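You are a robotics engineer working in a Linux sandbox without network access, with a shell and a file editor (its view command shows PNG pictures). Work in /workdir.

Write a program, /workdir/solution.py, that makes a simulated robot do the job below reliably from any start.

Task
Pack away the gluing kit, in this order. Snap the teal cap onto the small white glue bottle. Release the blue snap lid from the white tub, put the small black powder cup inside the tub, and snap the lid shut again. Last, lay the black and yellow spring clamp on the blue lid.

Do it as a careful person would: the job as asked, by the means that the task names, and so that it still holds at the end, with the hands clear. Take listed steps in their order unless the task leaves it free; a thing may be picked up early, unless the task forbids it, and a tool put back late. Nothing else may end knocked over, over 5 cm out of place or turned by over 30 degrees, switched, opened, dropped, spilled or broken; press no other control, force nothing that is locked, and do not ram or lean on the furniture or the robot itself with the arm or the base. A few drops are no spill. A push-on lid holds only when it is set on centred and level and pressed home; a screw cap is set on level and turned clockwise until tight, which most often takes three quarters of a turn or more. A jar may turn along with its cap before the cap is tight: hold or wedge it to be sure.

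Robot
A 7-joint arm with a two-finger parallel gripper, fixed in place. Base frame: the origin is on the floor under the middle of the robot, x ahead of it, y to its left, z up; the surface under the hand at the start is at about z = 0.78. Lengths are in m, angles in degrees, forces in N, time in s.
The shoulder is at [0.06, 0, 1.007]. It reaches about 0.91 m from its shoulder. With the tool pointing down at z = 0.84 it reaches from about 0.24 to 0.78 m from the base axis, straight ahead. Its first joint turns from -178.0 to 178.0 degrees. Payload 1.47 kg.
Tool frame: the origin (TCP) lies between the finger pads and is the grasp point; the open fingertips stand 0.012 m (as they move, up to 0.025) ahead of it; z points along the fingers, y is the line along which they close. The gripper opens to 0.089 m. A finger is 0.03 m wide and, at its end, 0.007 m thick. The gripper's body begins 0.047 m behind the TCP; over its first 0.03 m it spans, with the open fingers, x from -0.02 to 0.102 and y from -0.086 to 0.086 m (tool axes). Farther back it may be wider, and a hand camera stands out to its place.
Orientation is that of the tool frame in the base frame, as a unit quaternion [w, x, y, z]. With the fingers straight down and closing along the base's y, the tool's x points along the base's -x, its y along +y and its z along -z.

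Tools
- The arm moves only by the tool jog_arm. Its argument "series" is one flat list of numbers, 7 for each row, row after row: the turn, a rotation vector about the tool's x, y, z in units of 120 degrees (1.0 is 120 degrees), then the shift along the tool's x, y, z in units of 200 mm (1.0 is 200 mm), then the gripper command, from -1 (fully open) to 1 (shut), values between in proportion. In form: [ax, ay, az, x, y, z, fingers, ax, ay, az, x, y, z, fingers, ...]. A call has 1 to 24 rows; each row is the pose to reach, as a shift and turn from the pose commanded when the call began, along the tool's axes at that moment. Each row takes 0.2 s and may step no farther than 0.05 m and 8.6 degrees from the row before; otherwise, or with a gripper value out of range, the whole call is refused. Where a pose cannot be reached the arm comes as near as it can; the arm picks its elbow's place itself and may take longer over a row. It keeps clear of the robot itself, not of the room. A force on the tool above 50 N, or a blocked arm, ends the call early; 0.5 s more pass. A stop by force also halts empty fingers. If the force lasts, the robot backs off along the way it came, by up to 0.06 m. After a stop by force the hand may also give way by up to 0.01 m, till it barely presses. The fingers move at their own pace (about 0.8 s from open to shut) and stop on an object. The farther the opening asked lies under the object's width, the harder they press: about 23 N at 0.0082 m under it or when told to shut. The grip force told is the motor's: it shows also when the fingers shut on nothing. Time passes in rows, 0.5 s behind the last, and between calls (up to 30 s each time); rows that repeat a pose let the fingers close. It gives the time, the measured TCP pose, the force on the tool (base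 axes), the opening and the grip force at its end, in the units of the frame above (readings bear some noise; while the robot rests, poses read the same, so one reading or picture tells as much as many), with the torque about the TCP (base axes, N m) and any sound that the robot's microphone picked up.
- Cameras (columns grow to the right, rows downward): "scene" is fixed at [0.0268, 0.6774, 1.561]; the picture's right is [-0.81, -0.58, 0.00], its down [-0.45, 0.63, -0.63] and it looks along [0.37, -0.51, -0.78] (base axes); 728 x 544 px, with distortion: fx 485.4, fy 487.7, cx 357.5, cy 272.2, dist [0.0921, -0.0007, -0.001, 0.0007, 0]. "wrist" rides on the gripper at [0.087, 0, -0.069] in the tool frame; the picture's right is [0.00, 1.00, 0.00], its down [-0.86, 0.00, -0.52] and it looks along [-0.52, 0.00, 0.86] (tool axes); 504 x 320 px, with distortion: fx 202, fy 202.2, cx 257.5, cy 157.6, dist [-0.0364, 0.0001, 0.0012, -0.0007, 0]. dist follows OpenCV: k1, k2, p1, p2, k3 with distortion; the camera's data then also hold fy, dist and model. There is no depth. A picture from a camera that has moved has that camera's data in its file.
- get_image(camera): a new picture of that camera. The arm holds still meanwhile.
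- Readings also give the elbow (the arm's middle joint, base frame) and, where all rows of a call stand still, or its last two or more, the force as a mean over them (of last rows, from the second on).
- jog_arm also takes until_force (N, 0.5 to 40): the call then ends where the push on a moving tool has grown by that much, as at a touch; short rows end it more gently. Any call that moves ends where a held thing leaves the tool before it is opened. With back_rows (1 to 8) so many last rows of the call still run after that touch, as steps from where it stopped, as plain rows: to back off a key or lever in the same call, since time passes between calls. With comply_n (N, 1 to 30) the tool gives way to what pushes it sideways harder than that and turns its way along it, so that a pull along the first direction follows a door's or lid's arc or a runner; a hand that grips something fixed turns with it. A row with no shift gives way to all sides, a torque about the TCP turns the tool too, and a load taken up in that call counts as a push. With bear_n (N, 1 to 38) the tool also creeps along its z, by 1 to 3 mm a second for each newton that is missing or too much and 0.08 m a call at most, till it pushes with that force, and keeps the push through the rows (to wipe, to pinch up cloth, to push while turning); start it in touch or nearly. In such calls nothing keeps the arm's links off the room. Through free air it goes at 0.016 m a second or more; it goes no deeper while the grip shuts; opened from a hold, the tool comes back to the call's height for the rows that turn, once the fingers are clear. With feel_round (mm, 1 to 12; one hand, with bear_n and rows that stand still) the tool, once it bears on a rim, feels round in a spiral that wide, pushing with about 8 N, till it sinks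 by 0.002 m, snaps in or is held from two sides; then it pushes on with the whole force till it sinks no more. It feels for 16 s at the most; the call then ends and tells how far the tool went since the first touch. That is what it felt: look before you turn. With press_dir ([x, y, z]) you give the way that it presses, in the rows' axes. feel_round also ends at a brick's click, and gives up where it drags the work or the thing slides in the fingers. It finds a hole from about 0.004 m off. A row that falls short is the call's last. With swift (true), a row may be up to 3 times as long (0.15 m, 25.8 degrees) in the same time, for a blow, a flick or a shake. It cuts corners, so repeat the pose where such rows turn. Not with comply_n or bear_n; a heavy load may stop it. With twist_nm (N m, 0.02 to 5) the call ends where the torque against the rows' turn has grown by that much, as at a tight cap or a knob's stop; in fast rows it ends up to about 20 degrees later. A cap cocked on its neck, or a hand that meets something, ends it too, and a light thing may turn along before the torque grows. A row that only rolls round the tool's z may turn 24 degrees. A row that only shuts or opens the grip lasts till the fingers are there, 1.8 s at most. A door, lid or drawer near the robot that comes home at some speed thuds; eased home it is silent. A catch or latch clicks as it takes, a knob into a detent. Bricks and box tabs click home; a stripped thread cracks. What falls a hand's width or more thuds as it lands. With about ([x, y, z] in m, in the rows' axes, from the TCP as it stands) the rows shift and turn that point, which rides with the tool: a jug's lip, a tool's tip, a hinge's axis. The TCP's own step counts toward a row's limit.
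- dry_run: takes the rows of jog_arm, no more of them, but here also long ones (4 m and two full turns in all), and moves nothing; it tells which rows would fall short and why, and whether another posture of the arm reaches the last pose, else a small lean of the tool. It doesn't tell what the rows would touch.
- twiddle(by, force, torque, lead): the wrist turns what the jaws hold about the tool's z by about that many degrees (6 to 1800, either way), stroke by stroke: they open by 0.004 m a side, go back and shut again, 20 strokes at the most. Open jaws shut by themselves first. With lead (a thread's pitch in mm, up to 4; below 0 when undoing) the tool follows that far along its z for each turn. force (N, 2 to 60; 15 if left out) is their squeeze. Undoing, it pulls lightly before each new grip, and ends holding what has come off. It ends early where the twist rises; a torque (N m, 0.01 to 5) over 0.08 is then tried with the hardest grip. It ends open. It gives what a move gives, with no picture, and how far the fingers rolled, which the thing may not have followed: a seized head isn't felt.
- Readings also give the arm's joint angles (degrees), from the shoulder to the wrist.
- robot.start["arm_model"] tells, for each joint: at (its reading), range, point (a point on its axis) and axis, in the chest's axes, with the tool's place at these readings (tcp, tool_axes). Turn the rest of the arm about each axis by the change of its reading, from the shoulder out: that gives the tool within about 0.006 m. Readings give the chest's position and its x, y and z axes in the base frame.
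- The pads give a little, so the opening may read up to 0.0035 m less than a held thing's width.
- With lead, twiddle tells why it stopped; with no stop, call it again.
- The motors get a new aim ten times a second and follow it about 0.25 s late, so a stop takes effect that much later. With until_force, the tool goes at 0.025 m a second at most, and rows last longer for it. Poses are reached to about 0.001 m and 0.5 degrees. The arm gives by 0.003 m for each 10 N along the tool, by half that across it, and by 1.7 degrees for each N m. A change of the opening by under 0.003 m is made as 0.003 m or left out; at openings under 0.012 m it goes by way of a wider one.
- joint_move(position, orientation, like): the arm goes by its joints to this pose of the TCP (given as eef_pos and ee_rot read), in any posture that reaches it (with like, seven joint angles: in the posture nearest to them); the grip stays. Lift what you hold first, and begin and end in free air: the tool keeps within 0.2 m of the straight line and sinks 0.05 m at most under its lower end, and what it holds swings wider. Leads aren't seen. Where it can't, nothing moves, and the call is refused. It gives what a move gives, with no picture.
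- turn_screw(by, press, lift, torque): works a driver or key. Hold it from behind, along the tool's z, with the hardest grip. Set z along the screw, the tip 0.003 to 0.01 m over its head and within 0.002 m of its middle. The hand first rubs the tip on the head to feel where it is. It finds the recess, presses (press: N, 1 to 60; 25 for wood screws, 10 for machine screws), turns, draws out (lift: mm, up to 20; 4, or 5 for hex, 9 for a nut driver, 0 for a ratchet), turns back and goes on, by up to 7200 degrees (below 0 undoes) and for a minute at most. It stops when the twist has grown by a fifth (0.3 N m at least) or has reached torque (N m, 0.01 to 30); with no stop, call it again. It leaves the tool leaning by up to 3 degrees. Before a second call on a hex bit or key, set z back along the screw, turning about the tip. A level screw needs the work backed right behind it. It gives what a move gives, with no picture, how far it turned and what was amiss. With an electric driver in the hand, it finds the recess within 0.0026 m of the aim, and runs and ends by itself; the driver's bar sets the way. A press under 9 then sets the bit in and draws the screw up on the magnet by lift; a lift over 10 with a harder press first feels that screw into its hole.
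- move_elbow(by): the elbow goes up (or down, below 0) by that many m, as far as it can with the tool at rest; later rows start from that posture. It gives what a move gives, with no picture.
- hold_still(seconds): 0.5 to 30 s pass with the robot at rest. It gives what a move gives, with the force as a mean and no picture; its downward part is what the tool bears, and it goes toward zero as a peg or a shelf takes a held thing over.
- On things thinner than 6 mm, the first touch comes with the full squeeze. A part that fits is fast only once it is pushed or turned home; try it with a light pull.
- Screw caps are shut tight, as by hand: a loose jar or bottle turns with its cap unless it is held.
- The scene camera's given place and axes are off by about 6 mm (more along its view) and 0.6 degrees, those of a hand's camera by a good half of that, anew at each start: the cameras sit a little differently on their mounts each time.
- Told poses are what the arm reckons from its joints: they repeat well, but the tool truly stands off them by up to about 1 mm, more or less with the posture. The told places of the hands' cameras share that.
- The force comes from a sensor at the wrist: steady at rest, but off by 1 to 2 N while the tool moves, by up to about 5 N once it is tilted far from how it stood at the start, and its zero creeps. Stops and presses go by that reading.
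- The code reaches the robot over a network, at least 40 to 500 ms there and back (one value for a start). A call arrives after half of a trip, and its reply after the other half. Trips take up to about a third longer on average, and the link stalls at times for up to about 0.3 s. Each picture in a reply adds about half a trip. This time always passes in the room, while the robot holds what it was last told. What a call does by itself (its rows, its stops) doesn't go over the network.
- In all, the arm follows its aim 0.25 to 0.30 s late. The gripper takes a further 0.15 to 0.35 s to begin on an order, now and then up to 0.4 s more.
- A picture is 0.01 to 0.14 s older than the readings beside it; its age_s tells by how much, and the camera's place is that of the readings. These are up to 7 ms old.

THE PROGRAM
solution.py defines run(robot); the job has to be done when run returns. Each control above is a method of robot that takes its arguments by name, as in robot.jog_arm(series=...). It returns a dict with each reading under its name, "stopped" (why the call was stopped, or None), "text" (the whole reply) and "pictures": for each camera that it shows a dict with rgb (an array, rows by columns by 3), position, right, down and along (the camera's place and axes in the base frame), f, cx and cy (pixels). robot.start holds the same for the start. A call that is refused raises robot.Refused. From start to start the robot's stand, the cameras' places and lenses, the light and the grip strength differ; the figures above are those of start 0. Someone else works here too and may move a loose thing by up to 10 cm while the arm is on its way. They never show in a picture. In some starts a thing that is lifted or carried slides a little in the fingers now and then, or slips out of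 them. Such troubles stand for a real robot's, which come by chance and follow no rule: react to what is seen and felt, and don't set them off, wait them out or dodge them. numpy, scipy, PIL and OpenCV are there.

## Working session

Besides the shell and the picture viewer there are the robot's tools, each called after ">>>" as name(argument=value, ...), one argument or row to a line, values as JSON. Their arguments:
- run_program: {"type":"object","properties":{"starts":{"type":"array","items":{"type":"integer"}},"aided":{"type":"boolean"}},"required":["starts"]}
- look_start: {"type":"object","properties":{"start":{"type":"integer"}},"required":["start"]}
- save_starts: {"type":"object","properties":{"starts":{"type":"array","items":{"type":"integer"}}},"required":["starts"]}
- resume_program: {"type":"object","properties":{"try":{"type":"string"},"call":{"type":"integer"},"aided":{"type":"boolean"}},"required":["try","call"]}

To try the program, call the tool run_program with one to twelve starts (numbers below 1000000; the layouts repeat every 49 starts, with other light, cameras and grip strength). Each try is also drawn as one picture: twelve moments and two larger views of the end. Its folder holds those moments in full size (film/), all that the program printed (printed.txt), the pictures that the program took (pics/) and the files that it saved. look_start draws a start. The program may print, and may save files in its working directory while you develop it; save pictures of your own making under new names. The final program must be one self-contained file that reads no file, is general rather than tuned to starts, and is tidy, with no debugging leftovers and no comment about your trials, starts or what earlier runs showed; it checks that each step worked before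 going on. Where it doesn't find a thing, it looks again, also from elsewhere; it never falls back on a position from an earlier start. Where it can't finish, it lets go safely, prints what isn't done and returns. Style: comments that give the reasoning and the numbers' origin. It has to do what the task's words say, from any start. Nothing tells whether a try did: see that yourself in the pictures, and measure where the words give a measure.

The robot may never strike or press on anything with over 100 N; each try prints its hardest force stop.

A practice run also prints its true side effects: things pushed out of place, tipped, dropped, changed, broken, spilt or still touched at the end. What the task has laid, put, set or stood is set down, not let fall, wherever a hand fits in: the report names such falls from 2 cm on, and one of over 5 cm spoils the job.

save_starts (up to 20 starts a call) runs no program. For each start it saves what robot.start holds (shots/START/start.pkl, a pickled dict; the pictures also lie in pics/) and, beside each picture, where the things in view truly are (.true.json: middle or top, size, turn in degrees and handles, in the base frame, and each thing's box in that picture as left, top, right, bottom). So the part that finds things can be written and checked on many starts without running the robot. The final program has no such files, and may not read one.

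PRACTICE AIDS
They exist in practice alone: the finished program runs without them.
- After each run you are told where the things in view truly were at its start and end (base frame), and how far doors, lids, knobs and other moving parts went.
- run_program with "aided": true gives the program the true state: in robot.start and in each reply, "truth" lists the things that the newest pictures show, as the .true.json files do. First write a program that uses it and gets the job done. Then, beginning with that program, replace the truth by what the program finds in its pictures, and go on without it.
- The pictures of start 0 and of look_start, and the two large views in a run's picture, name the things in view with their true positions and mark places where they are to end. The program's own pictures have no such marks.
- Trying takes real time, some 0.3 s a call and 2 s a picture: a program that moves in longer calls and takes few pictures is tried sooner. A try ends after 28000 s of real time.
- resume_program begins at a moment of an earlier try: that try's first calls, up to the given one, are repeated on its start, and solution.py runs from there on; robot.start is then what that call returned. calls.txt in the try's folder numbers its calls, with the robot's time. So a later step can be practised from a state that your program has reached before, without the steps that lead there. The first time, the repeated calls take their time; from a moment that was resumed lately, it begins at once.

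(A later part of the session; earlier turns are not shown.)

```bash
cd /workdir && sed -n 420,820p solution.py
```

```text
            way = np.arange(0, ends[-1], spacing)
            side = np.searchsorted(ends, way)
            share = ((ends[side] - way) / lengths[side])[:, None]
            points = corners[side] * share + np.roll(corners, -1, 0)[side] * (1 - share)
            outside = np.ones(len(points), bool)
            for other in rims:
                if other is not rim:
                    outside &= (self.project(posed(points, pose)) @ other[2].T - other[3]).max(1) > 0.5
            found.append(np.hstack([points, (points + part.mean(0)) / 2, normals[side]])[outside])
        return np.hsplit(np.vstack(found), [3, 6])

    def likeness(self, thing, pose, shifts):
        """For each shift of the pose: the share of the outline that has an edge along it, the
        share of the inside that has the thing's colour, and the share that is in sight."""
        if np.any(np.abs(self.project(pose[:3]) - self.middle) > self.middle + 60):
            return np.zeros((3, len(shifts)))
        points, inner, normals = self.outline(thing.parts, pose, 60)
        pixels = self.project(posed(points, pose) + shifts[:, None])
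        seen = sample(self.open, pixels)
        doubled = np.stack([normals[:, 0] ** 2 - normals[:, 1] ** 2, 2 * normals[:, 0] * normals[:, 1]], 1)
        edged = (sample(self.edge, pixels) * doubled).sum(2)
        tinted = 1
        if thing.colour:
            tinted = sample(self.colour[thing.colour], self.project(posed(inner, pose) + shifts[:, None]))
        return np.array([edged * seen, tinted * seen, seen]).mean(2)

    def confirms(self, thing, pose, steady):
        """Whether a thing's outline is there, and fits no better anywhere within 20 mm. Colour
        is left out, since glare may take it from one side. Of a thing that was twice found at one
        place less is asked: a shadow's edge may fit better, or what is held may cover it."""
        shifts = np.mgrid[-13:14, -13:14, :1].reshape(3, -1).T * 0.0015
        edged, _, seen = self.likeness(thing, pose, np.vstack([STILL, shifts]))
        fit = edged / (seen + 0.15)
        if seen[0] < 0.1:
            return steady
        return edged[0] > 0.25 * seen[0] and (steady or fit[0] > 0.75 * fit.max())

    def edges(self, thing, pose, reach):
        """Outline points, their normals, and the edges found within reach (pixels) of them."""
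        points, _, normals = self.outline(thing.parts, pose, 90)
        pixels = self.project(posed(points, pose))
        steps = np.arange(-reach - 1, reach + 1.1, 0.5)
        lines = pixels[:, None] + steps[:, None] * normals[:, None]
        colours = sample(self.rgb, lines)
        slope = thing.contrast(colours[:, :-2] - colours[:, 2:]) * (sample(self.open, lines[:, 1:-1]) > 0.5)
        before, peak, after = slope[:, :-2], slope[:, 1:-1], slope[:, 2:]
        strength = np.where((peak >= before) & (peak > after) & (before * after > 0) & (peak > 3), peak, 0)
        if thing.colour:        # with its colour on the outer side too, it is only where a shaded flank begins
            strength *= sample(self.colour[thing.colour], lines[:, 2:-2] + 2 * normals[:, None]) < 0.7
        # A faint edge close by beats a strong one farther off. A parabola gives the exact place.
        best = np.arange(len(points)), np.argmax(np.sqrt(strength) * np.exp(-0.5 * (steps[2:-2] / reach) ** 2), 1)
        bend = np.maximum((2 * peak - before - after)[best], 1e-3)
        offset = steps[best[1] + 2] + 0.25 * (after - before)[best] / bend
        good = (strength[best] > 0) & (sample(self.open, pixels[None])[0] > 0.5)
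        return points[good], normals[good], (pixels + offset[:, None] * normals)[good]


def scores(views, thing, pose, shifts=STILL[None]):
    """How well all views together bear a pose out, from 0 to 1. What is barely in sight counts
    for little, and a good third of the inside has to show the thing's colour."""
    edged, tinted, seen = sum(view.likeness(thing, pose, shifts) for view in views)
    return edged / (seen + 0.15) * ramp(tinted / (seen + 1e-6), 0.05, 0.35)


def refine(views, thing, pose, slack, mount_slack=(0,) * 6, reaches=(4, 3, 2)):
    """Move a pose until its outline lies on the edges. slack says by how much each of its six
    numbers may be off; with mount_slack the camera's mount is corrected along with it."""
    mount = views[0].mount
    spread = np.array([*slack, *mount_slack])
    free = spread > 0
    prior = np.array([*pose, *mount])
    state, values = prior.copy(), np.zeros(free.sum())

    def cost(values, matches, noise):
        state[free] = prior[free] + values * spread[free]
        mount[:] = state[6:]
        miss = np.concatenate([((view.project(posed(points, state)) - pixels) * normals).sum(1)
                               for view, (points, normals, pixels) in zip(views, matches)]) / noise
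        # Cauchy's loss, so that edges of shadows and print don't pull.
        return np.concatenate([np.sign(miss) * np.sqrt(np.log1p(miss ** 2)), values * 1.5])

    for reach in reaches:
        matches = [view.edges(thing, state, reach) for view in views]
        values = least_squares(cost, values, args=(matches, reach / 4), ftol=1e-4).x
        cost(values, matches, 1)
    return state[:6]


def sweep(views, thing, pose, radius):
    """Slide a pose over its level in steps of 1.5 pixels; the best (score, pose) of each patch."""
    step = 1.5 * min(np.linalg.norm(view.origin - pose[:3]) / view.focus[0] for view in views)
    shifts = np.mgrid[-8:8, -8:8, :1].reshape(3, -1).T * step
    patches = np.mgrid[-30:31, -30:31, :1].reshape(3, -1).T * step * 16
    found = []
    for patch in patches[np.linalg.norm(patches, axis=1) < radius + 8 * step]:
        there = pose + [*patch, 0, 0, 0]
        score = scores(views, thing, there, shifts)
        found.append((score.max(), there + [*shifts[score.argmax()], 0, 0, 0]))
    return found


def nudged(views, thing, pose):
    """The best (score, pose) within 6 mm of a guess."""
    shifts = np.mgrid[-3:4, -3:4, :1].reshape(3, -1).T * 0.002
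    score = scores(views, thing, pose, shifts)
    return score.max(), pose + [*shifts[score.argmax()], 0, 0, 0]


def clamp_guesses(views, z):
    """Poses of the clamp on a level, from pairs of yellow spots that lie as two of its parts do."""
    marks = [part.mean(0) for part in CLAMP.parts]
    found = []
    for view in views:
        for a, b in permutations(view.on_level(view.spots("yellow", 8), z + 0.015), 2):
            for mark_a, mark_b in ((marks[0], marks[1]), (marks[0], marks[2]), (marks[1], marks[2])):
                if abs(apart(a, b) - apart(mark_a, mark_b)) < 0.012:
                    pose = upright(STILL, bearing(b - a) - bearing(mark_b - mark_a))
                    pose[:3] = at((a + b) / 2 - posed((mark_a + mark_b) / 2, pose), z)
                    found.append(nudged(views, CLAMP, pose))
    return found


def tilted_lid_guesses(views, table):
    """Poses around the largest blue spot of each view: askew on the tub's rim, where one side
    stands a skirt's depth higher, or with one edge on the table."""
    leaning = [(tilt, LID_RADIUS * np.sin(np.radians(tilt)) + 0.003) for tilt in (12, 25, 40, 52, 64, 76)]
    found = []
    for view in views:
        for tilt, height in [(10, LID_TOP), *leaning]:
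            for middle in view.on_level(view.spots("blue", 1), table + height):
                for yaw in range(0, 360, 20):
                    pose = np.array([*STILL, *heading(yaw) * np.radians(tilt)])
                    pose[:3] = middle - posed([0, 0, 0.005], pose)
                    found.append(nudged(views, LID, pose))
    return found


def best_fit(views, thing, guesses):
    """Refine the most promising guesses; the best (score, pose), or (0, None)."""
    best = sorted(guesses, key=lambda guess: -guess[0])[:5]
    poses = [refine(views, thing, pose, thing.slack) for score, pose in best if score > 0.1]
    return max(((scores(views, thing, pose)[0], pose) for pose in poses), key=lambda fit: fit[0], default=(0, None))


def search(views, thing, near, radius):
    """The best (score, pose) of a thing around a place on the table, in each way it may rest."""
    if thing is CLAMP:
        guesses = [guess for level in thing.levels for guess in clamp_guesses(views, near[2] + level)]
        return best_fit(views, thing, guesses)
    few = views[::2] if len(views) > 2 else views
    guesses = [guess for level in thing.levels for guess in sweep(few, thing, upright(near + UP * level), radius)]
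    fit = best_fit(views, thing, guesses)
    if thing is CAP and fit[0] < 0.6:       # it may lie on its side, its axis 5.5 mm up
        lying = [np.array([*(near + UP * 0.0055), *heading(yaw) * np.radians(92)]) for yaw in range(0, 360, 15)]
        fit = best_fit(views, thing, guesses + [guess for pose in lying for guess in sweep(few, thing, pose, radius)])
    if thing is LID and fit[0] < 0.7:       # it may have fallen askew; so free a fit gets 0.55 by chance
        tilted = best_fit(views, thing, tilted_lid_guesses(few, near[2]))
        fit = tilted if tilted[0] > max(fit[0], 0.6) else fit
    return fit


def relief(views, table):
    """Points in space on the sharp edges of a row of overlapping views. For each height in turn
    the neighbours are laid over a view; an edge is at the height where both of them match it."""
    greys = [np.log(view.rgb.mean(2) + 10) for view in views]
    details = [grey - cv2.GaussianBlur(grey, (0, 0), 3) for grey in greys]
    heights = table + np.arange(-0.04, 0.2, 0.004)
    square = np.float32([[150, 60], [350, 60], [350, 200], [150, 200]])
    points = []
    for i, view in list(enumerate(views))[1:-1]:
        rows, columns = np.nonzero(np.linalg.norm(view.edge, axis=2) * cv2.erode(view.open, np.ones((9, 9))) > 0.7)
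        misfit = np.zeros((len(heights), len(rows)))
        for level, z in enumerate(heights):
            for j in (i - 1, i + 1):
                warp = cv2.getPerspectiveTransform(np.float32(views[j].project(view.on_level(square, z))), square)
                laid = cv2.warpPerspective(details[j] * views[j].open, warp, view.open.shape[::-1])
                differ, total = (cv2.blur(image, (9, 9))[rows, columns] for image in
                                 (np.abs(details[i] - laid), np.abs(details[i]) + np.abs(laid)))
                misfit[level] += differ / (total + 1e-3) / 2        # 0 if alike, about 0.7 by chance
        best = misfit.argmin(0)
        rival = np.where(np.abs(heights[:, None] - heights[best]) > 0.015, misfit, 1).min(0)
        sure = (misfit.min(0) < np.minimum(0.35, 0.75 * rival)) & (best > 0) & (best < len(heights) - 1)
        points.append(view.on_level(np.stack([columns, rows], 1)[sure], heights[best[sure]]))
    points = np.vstack(points)
    crowded = cKDTree(points).query_ball_point(points, 0.012, return_length=True) > 12      # lone points are mismatches
    return np.unique((points[crowded] / 0.006).round(), axis=0) * 0.006


# ----------------------------------------------------------------------------------- the job

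# How a thing is held: the opening that the fingers come and go with, the opening that holds it,
# and the TCP's height above the table while it is carried, which just clears where it goes to.
Hold = namedtuple("Hold", "loose firm carry")
BY_SIDES = Hold(0.04, 0, 0.135)             # the cap
BY_CHORD = Hold(WIDE, 0.083, 0.11)          # the lid, 1 mm wider than the hand opens; gently, lest it shoot out
FROM_INSIDE = Hold(0.022, 0.036, 0.128)     # the cup, which leaves no room for fingers beside it in the tub
BY_BOTH_ARMS = Hold(0.075, 0, 0.125)        # the clamp, 58 mm across
BY_ONE_ARM = Hold(0.034, 0, 0.125)          # the clamp, where it lies close to something; 16 mm across

SHUT_TIP = 0.0242       # how far the shut fingertips stand below the TCP
LOOK_HEIGHT = 0.16      # the TCP above the table for a close look
ROOMY = 0.02            # more room than this around the hand is of no further use
TRIES = 12


class Job:
    """A stance is the hand's (place, yaw, pitch)."""

    def __init__(self, robot):
        self.robot, self.arm = robot, Arm(robot)
        self.mount = np.zeros(6)
        self.table = ROUGH_TABLE
        self.middle = azimuth(self.arm.p)       # of the work, seen from the shoulder
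        self.poses = {}                         # where each thing was last seen or put
        self.views = {}                         # the close views in which it was last measured
        self.lost = []                          # things that have to be searched for anew
        self.marks = np.zeros((0, 3))           # points on the edges of all other things
        self.ground = None                      # the outline around the places where the kit stood
        self.held = None
        self.hold = None                        # how it is held
        self.seat = None                        # its pose in the tool frame
        self.home = None                        # the stance in which it was picked up
        self.way_out = None                     # while the hand is at a thing: (opening, place) to leave with
        self.tries = 0                          # failed tries of the present step
        self.regrips = 0                        # failed grips on the lid

    def raised(self, thing):
        """Whether a thing rests on another rather than on the table."""
        return self.poses[thing][2] > self.table + 0.05

    def kit_points(self, *but):
        clouds = [posed(thing.cloud, pose) for thing, pose in self.poses.items() if thing not in but]
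        return np.vstack([np.zeros((0, 3)), *clouds])

    # Looking

    def look(self):
        arm = self.arm
        view = View(self.robot.get_image(camera="wrist")["pictures"]["wrist"], self.mount)
        for block in hand_blocks(arm.width):    # until it is calibrated, the camera may be 12 pixels off
            view.hide(arm.p + block @ arm.axes.T, 2 if self.mount.any() else 12)
        if self.held:
            self.check_grip(view)
        return view

    def check_grip(self, view):
        """Make sure that the thing is still held, follow it if it slides, and mask it out."""
        arm, thing = self.arm, self.held
        if thing is not CUP and not arm.pinching():
            raise Slip(f"the {thing.name} is no longer in the fingers")
        pose = reframed(self.seat, arm.axes, arm.p)
        slides = [STILL] + [way * far for way in (heading(arm.yaw), -UP) for far in (0.004, 0.008)]
        slack = 0.003, 0.003, 0.002, 0.04, 0.04, 0
        fits = [refine([view], thing, pose + [*slide, 0, 0, 0], slack) for slide in slides]
        score, fit = max(((scores([view], thing, fit)[0], fit) for fit in fits), key=lambda fit: fit[0])
        if thing is CUP and score < 0.2:                        # an empty hand scores under 0.1
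            raise Setback("the powder cup is not to be seen on the fingers")
        if score > scores([view], thing, pose)[0] + 0.2:        # a slide of 4 mm costs about 0.4
            pose, self.seat = fit, arm.in_hand(fit)
        for part in thing.body:
            view.hide(posed(part, pose), 4)

    def survey(self, aside=0):
        """Seven overlapping views straight down, along an arc around the shoulder: over the work,
        or so many degrees to one side of it and coming back toward it."""
        turns = self.middle + aside + np.arange(39, -40, -13) * (-1 if aside < 0 else 1)
        self.go_round(turns[0])
        self.arm.opening, views = 0, []                 # shut fingers hide the least
        for i, turn in enumerate(turns):
            self.arm.move(at(SHOULDER, self.table + 0.3) + heading(turn) * (0.44, 0.5)[i % 2], turn + 180, -31)
            views.append(self.look())
        return views

    def spot(self, views, thing, near, radius):
        """Search some views for a thing and note its pose; tells whether it is there."""
        score, pose = search(views, thing, at(near, self.table), radius)
        if score < thing.least:
            return False
        if thing is LID and TUB in self.poses and pose[2] < self.table + 0.03 and apart(pose, self.poses[TUB]) < 0.06:
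            return False        # in bluish light the open tub can pass for a lid that lies where it stands
        self.poses[thing] = pose
        return True

    def find(self, views=None):
        """Search for the lost things around the middle of the work, then to both sides of it."""
        for aside in (0, 70, -70):
            if self.lost:
                with suppress(Setback, self.robot.Refused):     # a side that can't be reached is left out
                    views = views if views and not aside else self.survey(aside)
                    near = at(SHOULDER, 0) + heading(self.middle + aside) * 0.47
                    self.lost = [thing for thing in self.lost if not self.spot(views, thing, near, 0.5)]
        if self.lost:
            raise Setback(f"the {self.lost[0].name} is nowhere to be seen")

    def mark_others(self, views):
        marks = relief(views, self.table)
        self.marks = marks[cKDTree(self.kit_points()[:, :2]).query(marks[:, :2])[0] > 0.015]

    def look_round(self):
        """Take stock of the table anew, since something may have been moved into the way."""
        views = self.survey()
        for thing, pose in list(self.poses.items()):
            if scores(views, thing, pose)[0] < thing.least:
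                self.spot(views, thing, pose, 0.13)
        self.mark_others(views)
        self.find(views)

    def locate(self, thing):
        """Measure a thing's pose in two close views. If it isn't near where it was (others move
        things by up to 0.1 m), look from higher up and from other sides. With something in the
        hand, the views lie farther apart to see past it."""
        height, ahead, aside = (0.135, 0, 0.08) if self.held else (LOOK_HEIGHT, 0.04, 0.04)
        for rise, turn in ((0, 0), (0.1, 0), (0.1, 110), (0.1, -110), (0, 60)):
            for _ in range(3):
                last = at(self.poses[thing], self.table)
                yaw = azimuth(last) + 180 + turn
                views = self.views[thing] = []
                for side in sorted((-aside, aside), key=lambda side: side * heading(yaw + 90) @ (last - self.arm.p)):
                    self.travel(last + UP * (height + rise) + heading(yaw) * ahead + heading(yaw + 90) * side, yaw, 0)
                    views.append(self.look())
                if not self.spot(views, thing, last, 0.13 + rise):
                    break
                if apart(self.poses[thing], last) < 0.025 and not rise:
                    return
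                rise = 0
        self.lost.append(thing)
        raise Setback(f"the {thing.name} is not where it was")

    def cup_in_tub(self):
        """The tub's floor is dark either way, but the black cup also hides the lower part of the
        far wall. Against the top of that wall it reads about 0.15 with the cup and 0.7 without."""
        def brightness(view, z):
            tub = self.poses[TUB][:3]
            far = bearing(tub - view.camera()[1])
            arc = np.array([tub + heading(far + turn) * 0.038 + UP * z for turn in range(-40, 41, 5)])
            return np.median(sample(view.rgb, view.project(arc)))

        self.locate(TUB)
        return np.mean([brightness(view, 0.026) / brightness(view, 0.06) for view in self.views[TUB]]) < 0.38

    def clamp_on_lid(self):
        self.locate(CLAMP)
        return self.raised(CLAMP) and apart(self.poses[CLAMP], self.poses[LID]) < 0.015

    # Getting about

    def standing_marks(self):
        return self.marks[self.marks[:, 2] > self.table + 0.012]        # lower ones are flat things and shadows

    def obstacles(self, *but):
        """All that stands on the table, filled in down to it."""
        tops = np.vstack([self.standing_marks(), self.kit_points(self.held, *but)])
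        return cKDTree(np.vstack([tops - UP * drop for drop in np.arange(0, 0.15, 0.015)]))

    def room(self, obstacles, stances):
        """The least gap that the hand and what it holds leave to the obstacles."""
        balls = hand_balls(self.arm.opening)
        if self.held:
            balls = np.vstack([balls, np.pad(posed(self.held.cloud, self.seat), ((0, 0), (0, 1)))])
        centres = np.array([p + balls[:, :3] @ attitude(yaw, pitch).T for p, yaw, pitch in stances])
        return min(ROOMY, (obstacles.query(centres, distance_upper_bound=0.1)[0] - balls[:, 3]).min())

    def travel(self, p, yaw, pitch):
        """Go up as far as the things on the way call for, across, and down under guard."""
        arm, obstacles = self.arm, self.obstacles()
        course, z = arm.course(p, yaw, pitch, 0.015), max(arm.p[2], p[2])
        while z < self.table + 0.3 and self.room(obstacles, [(at(row, z), *row[3:5]) for row in course]) < 0.012:
            z += 0.01
        step = 0.025 if self.held else 0.04
        arm.rise(z, step=step)
        arm.move(drawn_in(at(p, z)), yaw, pitch, step)
        if z > p[2] + 0.002:
            arm.slide(p, yaw, pitch, force=6, step=0.01)

    def go_round(self, goal):
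        """Swing to an azimuth in the plain posture; high up, since the joints' way may sag by
        50 mm, and in stages, since it has to keep near the straight line."""
        self.arm.rise(self.table + 0.32)
        start = azimuth(self.arm.p)
        for turn in np.linspace(start, goal, 2 + int(abs(goal - start) / 75))[1:]:
            self.arm.swing(at(SHOULDER, self.table + 0.32) + heading(turn) * 0.44, turn + 180)

    def any_yaw(self, pose):
        """Facing the robot if there is room, else turned from there; a new try begins on another
        side. The lid's rim sits well in the pads every sixteenth of a turn and badly in between,
        so the yaws keep to such steps, and all shift when the lid has sat badly."""
        yaws = np.arange(0, 360, 22.5) + (0, 11, 5, 17)[self.regrips % 4]
        return np.roll(sorted(yaws, key=lambda yaw: heading(yaw) @ heading(azimuth(pose)))[:12], -3 * (self.tries % 3))

    def uphill_yaws(self, pose):
        """A tilted thing is taken from its low side, with both fingers at one height."""
        return self.any_yaw(pose) if tilt_of(pose) < 6 else [uphill(pose) + turn for turn in (0, -8, 8)]

    def flat_yaws(self, pose):
        """A flat hand has to lie across the line from the shoulder: in line with it, the offset
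        link of the wrist hangs down to the table."""
        first = -1 if self.tries % 2 else 1
        return [azimuth(pose) + 180 + side * turn for side in (first, -first) for turn in (70, 80, 60, 90, 100, 110)]

    def approach(self, thing, way, yaws=None, ignore=()):
        """Bring the hand to its work on a thing. way(pose, yaw) gives the stances to go through;
```

```bash
cd /workdir && sed -n 820,1210p solution.py
```

```text
        """Bring the hand to its work on a thing. way(pose, yaw) gives the stances to go through;
        from the first of them the thing is looked at once more. yaws(pose) gives the yaws that
        will do, the best first; the roomiest in reach is taken. What a held thing is brought to
        has been measured before it was picked up, which will do unless there was a setback."""
        arm = self.arm
        for again in range(3):
            last = self.poses[thing]
            if again or self.tries or not self.held:
                self.locate(thing)
            pose, obstacles = self.poses[thing], self.obstacles(thing, *ignore)
            choices = sorted((yaws or self.any_yaw)(pose), key=lambda yaw: -self.room(obstacles, way(pose, yaw)))
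            yaw = next((yaw for yaw in choices if arm.reaches(*way(pose, yaw)[-1])), None)
            if yaw is None:
                raise Setback(f"the {thing.name} is out of reach")
            self.travel(*way(pose, yaw)[0])
            view = self.look()
            pose = refine([*self.views[thing], view], thing, pose, thing.slack, reaches=(6, 3, 2))
            if view.confirms(thing, pose, steady=again and apart(pose, last) < 0.004):
                break
        else:
            raise Setback(f"the {thing.name} doesn't stay put")
        self.poses[thing] = pose
        hover, *stances = way(pose, yaw)
        arm.move(*hover, within=0.001)
        self.way_out = arm.opening, hover[0]
        for stance in stances:
            arm.slide(*stance)

    def touch(self, z, tolerance, what):
        """Feel straight down for something that has to be met with the TCP at this height."""
        if not self.arm.feel(at(self.arm.p, z - tolerance), step=0.002) or self.arm.p[2] > z + tolerance:
            raise Setback(what + " is not at the height it should be")

    def leave(self):
        """Let go, and take the hand back the way it came and up."""
        arm = self.arm
        opening, place = self.way_out
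        if self.held:
            self.poses[self.held] = reframed(self.seat, arm.axes, arm.p)
            opening = self.hold.loose
            place = arm.p - heading(arm.yaw) * (0.014 if self.held is LID else 0)   # off the chord
        self.held, self.way_out = None, (opening, place)
        if opening != arm.opening:
            arm.grip(opening)
        if apart(place, arm.p) > 0.004:
            with suppress(Setback):         # as far as it goes
                arm.move(at(place, arm.p[2]), step=0.007)
        arm.rise(self.table + LOOK_HEIGHT, step=0.02)
        self.way_out = None

    # Handling

    def grasp(self, thing, hold, way, yaws=None, ignore=()):
        self.hold, self.arm.opening = hold, hold.loose
        self.approach(thing, way, yaws, ignore)
        self.arm.grip(hold.firm)

    def lift(self, thing):
        arm = self.arm
        if thing is not CUP and not arm.pinching():
            raise Setback(f"the fingers got no hold of the {thing.name}")
        self.held, self.seat, self.home = thing, arm.in_hand(self.poses[thing]), (arm.p, arm.yaw, arm.pitch)
        self.way_out = None
        arm.rise(self.table + self.hold.carry, step=0.015)
        self.look()

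    def level_pitch(self):
        """The pitch at which the held thing is upright."""
        axis = axes_of(self.seat)[:, 2]
        return np.degrees(np.arctan2(-axis[0], -axis[2]))

    def laying(self, place, level, yaw, lean=0):
        """The stance that holds the held thing over a place, its underside at a level above the
        table, upright or leaning toward the camera."""
        pitch = self.level_pitch() + lean
        return at(place, self.table + level) - attitude(yaw, pitch) @ self.seat[:3], yaw, pitch

    def set_down(self, level, tolerance):
        """Lower the held thing, and let go only if it comes to rest at that level."""
        self.touch(self.laying(self.arm.p, level, self.arm.yaw)[0][2], tolerance, "the " + self.held.name)
        self.leave()

    def set_on(self, base, level, hover, tolerance, ignore=()):
        def way(pose, yaw):
            return [self.laying(pose, level + rise, yaw) for rise in (hover, tolerance + 0.004)]

        self.approach(base, way, self.flat_yaws if self.level_pitch() < -45 else None, ignore)
        self.set_down(level, tolerance)

    def point_at(self, thing, height, ignore=()):
        """Bring the shut fingertips over a thing's middle, to a height above the table."""
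        self.arm.opening = 0
        self.approach(thing, lambda pose, yaw: [(at(pose, self.table + height + SHUT_TIP), yaw, 0)], ignore=ignore)

    def tap(self, thing, top, tolerance, ignore=()):
        self.point_at(thing, top + tolerance + 0.012, ignore)
        self.touch(self.table + top + SHUT_TIP, tolerance, "the top of the " + thing.name)

    def press_home(self, thing, top, base):
        self.tap(thing, top, 0.003, [base])
        self.arm.press()
        self.leave()
        if self.arm.sound != "snap":
            raise Setback(f"the {thing.name} didn't snap on")

    def release_lid(self):
        """Clasp the tub from the side just under the lid's rim, then raise the back of the hand:
        the fingers hold the tub down while their upper edges lever the rim up until it pops."""
        arm = self.arm

        def way(pose, yaw):
            corner = at(pose, self.table + 0.0555) - heading(yaw) * 0.004     # of the fingertips
            p = corner - attitude(yaw, -78) @ [0.015, 0, 0.0145]
            return [(p + heading(yaw) * back, yaw, -78) for back in (0.075, 0)]

        arm.opening = WIDE
        self.approach(LID, way, self.flat_yaws, ignore=[TUB])
        arm.grip(0)
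        if arm.width < 0.07:                # the tub is 80 mm wide there
            raise Setback("the fingers missed the tub")
        arm.lever(0, 6)
        for stroke in range(9):
            if arm.sound != "pop":
                arm.lever(2, max(6, 2 + 2 * stroke))
        if arm.sound != "pop":
            raise Setback("the lid didn't pop")
        arm.lever(8, 6)                     # so that the far side comes free, too
        self.leave()

    def pick_up_lid(self):
        """Come down beside the lid's middle, where it is narrower than the open hand, and push
        on until it is wedged in the jaws. At best its middle is then 23 mm from the TCP, and it
        can slide by 9 mm and still be held; where it only goes in to 26 mm, it tends to pop out."""
        def way(pose, yaw):
            z = max(pose[2] + 0.012, self.table + 0.0145)
            return [(at(pose, z + rise) - heading(yaw) * back, yaw, 0)
                    for rise, back in ((0.04, 0.04), (0, 0.04), (0, 0.023))]

        self.grasp(LID, BY_CHORD, way, self.uphill_yaws, ignore=[TUB, CUP] if self.raised(LID) else [])
        self.poses[LID] = refine([self.look()], LID, self.poses[LID], (0.004, 0.004, 0, 0, 0, 0), reaches=(8, 4, 2))
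        if not self.arm.pinching() or apart(self.poses[LID], self.arm.p) > 0.0255 + 0.0004 * self.tries:
            self.regrips += 1
            raise Setback("the lid doesn't sit deep enough in the jaws")
        self.lift(LID)

    def parking_stance(self, lean):
        """For the nearest free patch of table that the hand can come at from all sides. A table is
        convex, so a place between those where the kit stood is sure to be on it. Low marks are
        mostly shadows, so a patch that has some only counts as 10 mm tighter. A lid that leans
        gets its low edge 15 mm over the table, where that edge will be once it lies."""
        taken, marked = (cKDTree(np.vstack([self.kit_points(LID), marks])[:, :2])
                         for marks in (self.standing_marks(), self.marks))
        back, level = LID_RADIUS * (1 - np.cos(np.radians(lean))), LID_RADIUS * abs(np.sin(np.radians(lean))) + 0.015
        obstacles, choices = self.obstacles(), []
        for radius, turn in product(np.arange(0.125, 0.26, 0.025), range(0, 360, 10)):
            place = self.poses[TUB][:3] + heading(turn) * radius
            gap = min(taken.query(place[:2])[0] - LID_RADIUS, cv2.pointPolygonTest(self.ground, tuple(place[:2]), True),
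                      0.65 - apart(place, SHOULDER))
            doubt = 0.01 if marked.query(place[:2])[0] < LID_RADIUS else 0
            for yaw in self.flat_yaws(place) if self.level_pitch() + lean < -45 else self.any_yaw(place)[:5]:
                stance = self.laying(place - heading(yaw) * back, level, yaw, lean)
                if gap > 0 and (room := self.room(obstacles, [stance])) > 0:
                    choices.append((min(gap, room) - doubt, stance))
        for _, (p, yaw, pitch) in sorted(choices, key=lambda choice: -choice[0]):
            if all(self.arm.reaches(p + heading(yaw) * ahead, yaw, pitch) for ahead in {0, 3 * back}):
                return p, yaw, pitch
        raise Setback("there is no room to put the lid down")

    def park_lid(self):
        self.travel(*self.parking_stance(0))
        self.way_out = self.arm.opening, self.arm.p
        self.set_down(0, 0.007)

    def pick_up_leaning_lid(self):
        """From above, until the fingertips are 8 mm short of its middle, as in the usual grip."""
        def way(pose, yaw):
            tilt = np.radians(tilt_of(pose))
            slope = heading(uphill(pose)) * np.cos(tilt) + UP * np.sin(tilt)
            p = posed([0, 0, 0.005], pose) + slope * (0.008 + 0.005 / np.tan(tilt)) + UP * tip_length(WIDE)
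            return [(p + slope * back + UP * rise, yaw, 0) for rise, back in ((0.03, 0.02), (0, 0.02), (0, 0))]

        self.grasp(LID, BY_CHORD, way, self.uphill_yaws, ignore=[TUB])
        self.lift(LID)

    def tip_lid_over(self, pitch):
        """Stand the held lid on its edge and draw the hand along. The edge stays where it is, so the
        lid turns between the pads until it is sure to sink onto the side that the hand goes to."""
        arm = self.arm
        if pitch:                           # the wrist goes flat only from its plain posture
            self.travel(at(arm.p, self.table + LOOK_HEIGHT), azimuth(arm.p) + 180, 0)
        self.travel(*self.parking_stance(pitch - self.level_pitch()))
        arm.feel(arm.p - UP * 0.02, step=0.002)
        ahead = heading(arm.yaw)
        self.poses[LID] = upright(at(arm.p + ahead * 0.03, self.table))
        self.held, self.way_out = None, (WIDE, arm.p + ahead * 0.06)
        with suppress(Slip):
            arm.bear_down([(STILL, ahead * 0.002 * row) for row in range(20)], 5)
        for _ in range(5):                  # it may stick between the open pads; a squeeze works it loose
            arm.grip(WIDE)
            arm.move(arm.p + ahead * 0.012)
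            arm.grip(0)
            if not arm.pinching():
                break
        self.leave()

    def right_lid(self):
        """A lid that fell may lean on something or lie on its back. See to it that it lies on the
        tub, or flat on the table with its top up. On its back it is hollow, which a touch tells."""
        self.locate(LID)
        if self.raised(LID):
            return
        if tilt_of(self.poses[LID]) > 30:
            self.pick_up_leaning_lid()
            self.tip_lid_over(0)
        elif tilt_of(self.poses[LID]) > 6:
            self.pick_up_lid()
            self.park_lid()
        for _ in range(3):
            self.point_at(LID, 0.025)
            top_up = self.arm.feel(at(self.arm.p, self.table + 0.006 + SHUT_TIP), step=0.002)
            self.leave()
            if top_up:
                return
            self.pick_up_lid()
            self.tip_lid_over(-80)
        raise Setback("the lid lies on its back")

    # The steps. Each can be begun anew from wherever a setback has left things.

    def find_kit(self):
        """Find the lid, feel the table's height on it, calibrate the camera on its rim, and
        then find the other things and whatever else is in the way."""
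        arm = self.arm
        self.mount[:], self.table, self.poses = 0, ROUGH_TABLE, {}
        scene = View(self.robot.get_image(camera="scene")["pictures"]["scene"], np.zeros(6))
        if not self.tries and self.spot([scene], LID, at(SHOULDER, 0) + heading(self.middle) * 0.4, 0.6):
            self.middle = azimuth(self.poses[LID])
        views = self.survey()
        self.lost = [LID]
        self.find(views)
        if abs(azimuth(self.poses[LID]) - self.middle) > 20:
            self.middle = azimuth(self.poses[LID])
            views = self.survey()
        self.marks = relief(views, self.table)

        self.tap(LID, LID_TOP, 0.02)
        self.table = arm.p[2] - SHUT_TIP - LID_TOP
        self.leave()
        lid, close = upright(at(self.poses[LID], self.table + LID_SEAT)), []
        for turn, height, side in ((60, 0.13, 0.03), (140, 0.18, 0.03), (220, 0.13, -0.03), (300, 0.18, -0.03)):
            yaw = azimuth(lid) + turn
            self.travel(at(lid, self.table + height) + heading(yaw) * 0.045 + heading(yaw + 90) * side, yaw, 0)
            close.append(self.look())
        # The mount is off by some 4 mm and 0.35 degrees. The far views join in once it is roughly known.
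        slack = (0.01, 0.01, 0, 0, 0, 0), (0.004, 0.004, 0.004, 0.006, 0.006, 0.006)
        lid = refine(close, LID, lid, *slack, reaches=(16, 8, 4))
        lid = refine(close + views, LID, lid, *slack)
        if min(view.likeness(LID, lid, STILL[None])[0, 0] for view in close) < 0.3:
            raise Setback("the views of the lid don't agree")

        self.poses = {LID: lid, TUB: upright(at(lid, self.table))}
        self.lost = [CAP, BOTTLE, CUP, CLAMP]
        self.find(views)
        self.mark_others(views)
        self.ground = cv2.convexHull(np.float32(self.kit_points()[:, :2]))

    def cap_bottle(self):
        """Take the cap by its upper half; if it lies, across its middle with the top toward the
        camera, so that raising the camera stands it up."""
        def way(pose, yaw):
            p = at(posed([0, 0, 0.018], pose), pose[2] + (0.038 if tilt_of(pose) < 60 else 0.02))
            return [(p + UP * rise, yaw, 0) for rise in (0.037, 0)]

        def yaws(pose):
            return self.any_yaw(pose) if tilt_of(pose) < 60 else [uphill(pose)]

        if self.arm.sound != "snap":
            self.locate(BOTTLE)
            self.grasp(CAP, BY_SIDES, way, yaws, ignore=[BOTTLE] if self.raised(CAP) else [])
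            self.lift(CAP)
            self.set_on(BOTTLE, CAP_SEAT, hover=0.027, tolerance=0.004)
            self.press_home(CAP, CAP_TOP, BOTTLE)

    def open_tub(self):
        if self.tries:
            self.right_lid()
            if not self.raised(LID):
                return
        if self.arm.sound != "pop":
            self.release_lid()
        self.pick_up_lid()
        self.poses[TUB] = upright(at(self.poses[LID], self.table))
        self.park_lid()

    def stow_cup(self):
        def way(pose, yaw):     # the fingertips go 11 mm into the cup and stay above the powder
            return [(at(pose, self.table + z), yaw, 0) for z in (0.09, 0.0445)]

        if self.cup_in_tub() and self.tries:
            return
        self.grasp(CUP, FROM_INSIDE, way)
        self.lift(CUP)
        self.set_on(TUB, TUB_FLOOR, hover=0.072, tolerance=0.004)
        if not self.cup_in_tub():
            raise Setback("the powder cup is not in the tub")

    def shut_tub(self):
        """The lid has only 1 mm of play over the rim. So its near edge is dipped 3 mm behind the
        rim and pushed forward, which draws the light tub into line. The push goes on while the far
        edge comes down, so that all of the play is on that side."""
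        def way(pose, yaw):
            return [self.laying(pose[:3] + heading(yaw) * ahead, level, yaw, lean) for ahead, level, lean in
                    ((-0.004, 0.085, 8), (-0.004, 0.0725, 8), (0.001, 0.0725, 8), (0.005, 0.0665, 0))]

        if self.arm.sound != "snap":
            if self.tries:
                self.right_lid()
            self.pick_up_lid()
            self.approach(TUB, way, ignore=[CUP])
            self.set_down(LID_SEAT + LID_LOOSE, 0.003)
            self.press_home(LID, LID_TOP + LID_LOOSE, TUB)

    def lay_clamp(self):
        """Take the clamp across its arms, 20 mm ahead of its middle, where they are parallel. If
        that fails twice, take one arm behind the pivot, where each is splayed by 13 degrees."""
        hold, splays = (BY_BOTH_ARMS, [0]) if self.tries % 4 < 2 else (BY_ONE_ARM, [-13, 13])

        def yaws(pose):
            along = [bearing(axes_of(pose)[:, 0]) + splay + back for splay in splays for back in (0, 180)]
            return sorted(along, key=lambda yaw: heading(yaw) @ heading(azimuth(pose)))

        def way(pose, yaw):
            x, y, _ = heading(yaw) @ axes_of(pose)
            spot = (0.02, 0) if hold is BY_BOTH_ARMS else (-0.027, -0.027 * np.sign(x * y))
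            return [(posed([*spot, z], pose), yaw, 0) for z in (0.075, 0.026)]

        self.grasp(CLAMP, hold, way, yaws, ignore=[LID, TUB, CUP] if self.raised(CLAMP) else [])
        self.lift(CLAMP)
        self.set_on(LID, LID_TOP, hover=0.02, tolerance=0.01, ignore=[TUB, CUP])
        if not self.clamp_on_lid():
            raise Setback("the spring clamp doesn't lie on the lid")

    def withdraw(self):
        self.arm.opening = WIDE
        self.arm.rise(self.table + 0.25, pitch=0)

    # Setbacks

    def clear_hand(self):
        """Put what is still held back where it came from, and get away from the things."""
        arm = self.arm
        if self.held:
            p, yaw, pitch = self.home
            arm.rise(self.table + self.hold.carry, step=0.015)
            self.travel(p + UP * 0.025, yaw, pitch)
            arm.feel(p - UP * 0.008)
            self.way_out = arm.opening, p
        if self.way_out:
            self.leave()

    def attempt(self, step):
        """Try a step until it works; tells whether it did."""
        for self.tries in range(TRIES):
            try:
                self.clear_hand()
                if step not in (self.find_kit, self.withdraw) and (self.lost or self.tries % 3 == 2):
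                    self.look_round()
                step()
                return True
            except (Setback, self.robot.Refused) as setback:
                print("Setback:", setback)
                if isinstance(setback, Slip) and self.held:
                    self.poses[self.held] = upright(at(reframed(self.seat, self.arm.axes, self.arm.p), self.table))
                    self.held, self.way_out = None, (self.arm.opening, self.arm.p)
        return False


def run(robot):
    job = Job(robot)
    steps = [(job.find_kit, "find the kit"),
             (job.cap_bottle, "snap the cap onto the bottle"),
             (job.open_tub, "release the lid and take it off"),
             (job.stow_cup, "put the powder cup into the tub"),
             (job.shut_tub, "snap the lid shut"),
             (job.lay_clamp, "lay the clamp on the lid")]
    while steps and job.attempt(steps[0][0]):
        steps.pop(0)
    job.attempt(job.withdraw)
    print("Not done: " + "; ".join(what for _, what in steps) if steps else "The gluing kit is packed away.")
```

```bash
cd /workdir && ls runs/072_start108 runs/072_start108/pics | head -120 && cut -c1-220 runs/072_start108/calls.txt | sed -n 95,240p
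```

```text
runs/072_start108:
calls.txt
film
film.png
pics
printed.txt
solution.py

runs/072_start108/pics:
000_scene.json
000_scene.png
000_wrist.json
000_wrist.png
001_scene.json
001_scene.png
005_wrist.json
005_wrist.png
007_wrist.json
007_wrist.png
010_wrist.json
010_wrist.png
012_wrist.json
012_wrist.png
015_wrist.json
015_wrist.png
017_wrist.json
017_wrist.png
020_wrist.json
020_wrist.png
026_wrist.json
026_wrist.png
028_wrist.json
028_wrist.png
033_wrist.json
033_wrist.png
042_wrist.json
042_wrist.png
046_wrist.json
046_wrist.png
050_wrist.json
050_wrist.png
054_wrist.json
054_wrist.png
058_wrist.json
058_wrist.png
060_wrist.json
060_wrist.png
063_wrist.json
063_wrist.png
065_wrist.json
065_wrist.png
070_wrist.json
070_wrist.png
077_wrist.json
077_wrist.png
083_wrist.json
083_wrist.png
094_wrist.json
094_wrist.png
096_wrist.json
096_wrist.png
101_wrist.json
101_wrist.png
114_wrist.json
114_wrist.png
116_wrist.json
116_wrist.png
121_wrist.json
121_wrist.png
139_wrist.json
139_wrist.png
141_wrist.json
141_wrist.png
146_wrist.json
146_wrist.png
153_wrist.json
153_wrist.png
155_wrist.json
155_wrist.png
167_wrist.json
167_wrist.png
169_wrist.json
169_wrist.png
172_wrist.json
172_wrist.png
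174_wrist.json
174_wrist.png
180_wrist.json
180_wrist.png
187_wrist.json
187_wrist.png
190_wrist.json
190_wrist.png
200_wrist.json
200_wrist.png
203_wrist.json
203_wrist.png
205_wrist.json
205_wrist.png
207_wrist.json
207_wrist.png
212_wrist.json
212_wrist.png
218_wrist.json
218_wrist.png
220_wrist.json
220_wrist.png
225_wrist.json
225_wrist.png
239_wrist.json
239_wrist.png
241_wrist.json
241_wrist.png
244_wrist.json
244_wrist.png
246_wrist.json
246_wrist.png
248_wrist.json
248_wrist.png
250_wrist.json
95 173.1 s dry_run
96 177.0 s jog_arm
97 182.7 s jog_arm
98 183.0 s get_image
99 184.4 s jog_arm
100 189.3 s jog_arm
101 191.5 s jog_arm
102 192.9 s jog_arm
103 194.6 s jog_arm
104 196.3 s jog_arm
105 197.9 s jog_arm
106 199.6 s jog_arm
107 203.7 s jog_arm
108 205.6 s jog_arm
109 207.1 s jog_arm
110 210.3 s jog_arm
111 212.6 s jog_arm
112 216.3 s jog_arm
113 216.7 s get_image
114 218.5 s jog_arm
115 218.9 s get_image
116 220.0 s dry_run
117 221.7 s jog_arm
118 224.5 s jog_arm
119 224.9 s get_image
120 226.3 s jog_arm
121 229.4 s jog_arm
122 231.4 s jog_arm
123 232.9 s jog_arm
124 234.4 s jog_arm
125 234.8 s get_image
126 236.6 s jog_arm
127 236.9 s get_image
128 237.7 s dry_run
129 240.0 s jog_arm
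130 244.4 s jog_arm
131 247.1 s jog_arm
132 248.6 s jog_arm
133 250.2 s jog_arm
134 251.7 s jog_arm
135 253.1 s jog_arm
136 255.9 s jog_arm
137 257.9 s jog_arm
138 258.3 s get_image
139 259.9 s jog_arm
140 260.3 s get_image
141 262.5 s jog_arm
142 262.9 s get_image
143 264.7 s jog_arm
144 265.1 s get_image
145 265.8 s dry_run
146 267.3 s jog_arm
147 271.1 s jog_arm
148 272.4 s jog_arm
149 273.7 s jog_arm
150 274.0 s get_image
151 275.5 s jog_arm
152 278.9 s jog_arm
153 280.4 s jog_arm
154 281.9 s jog_arm
155 284.1 s jog_arm
156 284.5 s get_image
157 285.1 s dry_run
158 287.3 s jog_arm
159 287.7 s get_image
160 289.2 s jog_arm
161 293.6 s jog_arm
162 295.9 s jog_arm
163 297.4 s jog_arm
164 298.9 s jog_arm
165 300.3 s jog_arm
166 302.6 s jog_arm
167 304.1 s jog_arm
168 304.4 s get_image
169 306.2 s jog_arm
170 306.6 s get_image
171 308.9 s jog_arm
172 309.3 s get_image
173 311.1 s jog_arm
174 311.4 s get_image
175 312.5 s dry_run
176 315.4 s jog_arm
177 320.7 s jog_arm
178 321.0 s get_image
179 322.5 s jog_arm
180 325.9 s jog_arm
181 327.9 s jog_arm
182 329.4 s jog_arm
183 330.9 s jog_arm
184 331.2 s get_image
185 333.8 s jog_arm
186 334.2 s get_image
187 334.8 s dry_run
188 337.8 s jog_arm
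189 339.5 s jog_arm
190 339.8 s get_image
191 341.3 s jog_arm
192 343.1 s jog_arm
193 344.6 s jog_arm
194 346.4 s jog_arm
195 347.7 s jog_arm
196 349.1 s jog_arm
197 350.5 s jog_arm
198 352.1 s jog_arm
199 353.6 s jog_arm
200 355.2 s jog_arm
201 357.1 s jog_arm
202 358.8 s jog_arm
203 359.1 s get_image
204 360.7 s jog_arm
205 361.1 s get_image
206 363.8 s jog_arm
207 365.0 s jog_arm
208 365.4 s get_image
209 367.9 s jog_arm
210 368.3 s get_image
211 373.5 s jog_arm
212 373.9 s get_image
213 375.5 s jog_arm
214 375.8 s get_image
215 382.4 s jog_arm
216 385.1 s jog_arm
217 385.5 s get_image
218 387.3 s jog_arm
219 387.6 s get_image
220 394.2 s jog_arm
221 395.7 s jog_arm
222 400.7 s jog_arm
223 401.1 s get_image
224 403.1 s jog_arm
225 403.6 s get_image
226 406.5 s jog_arm
```

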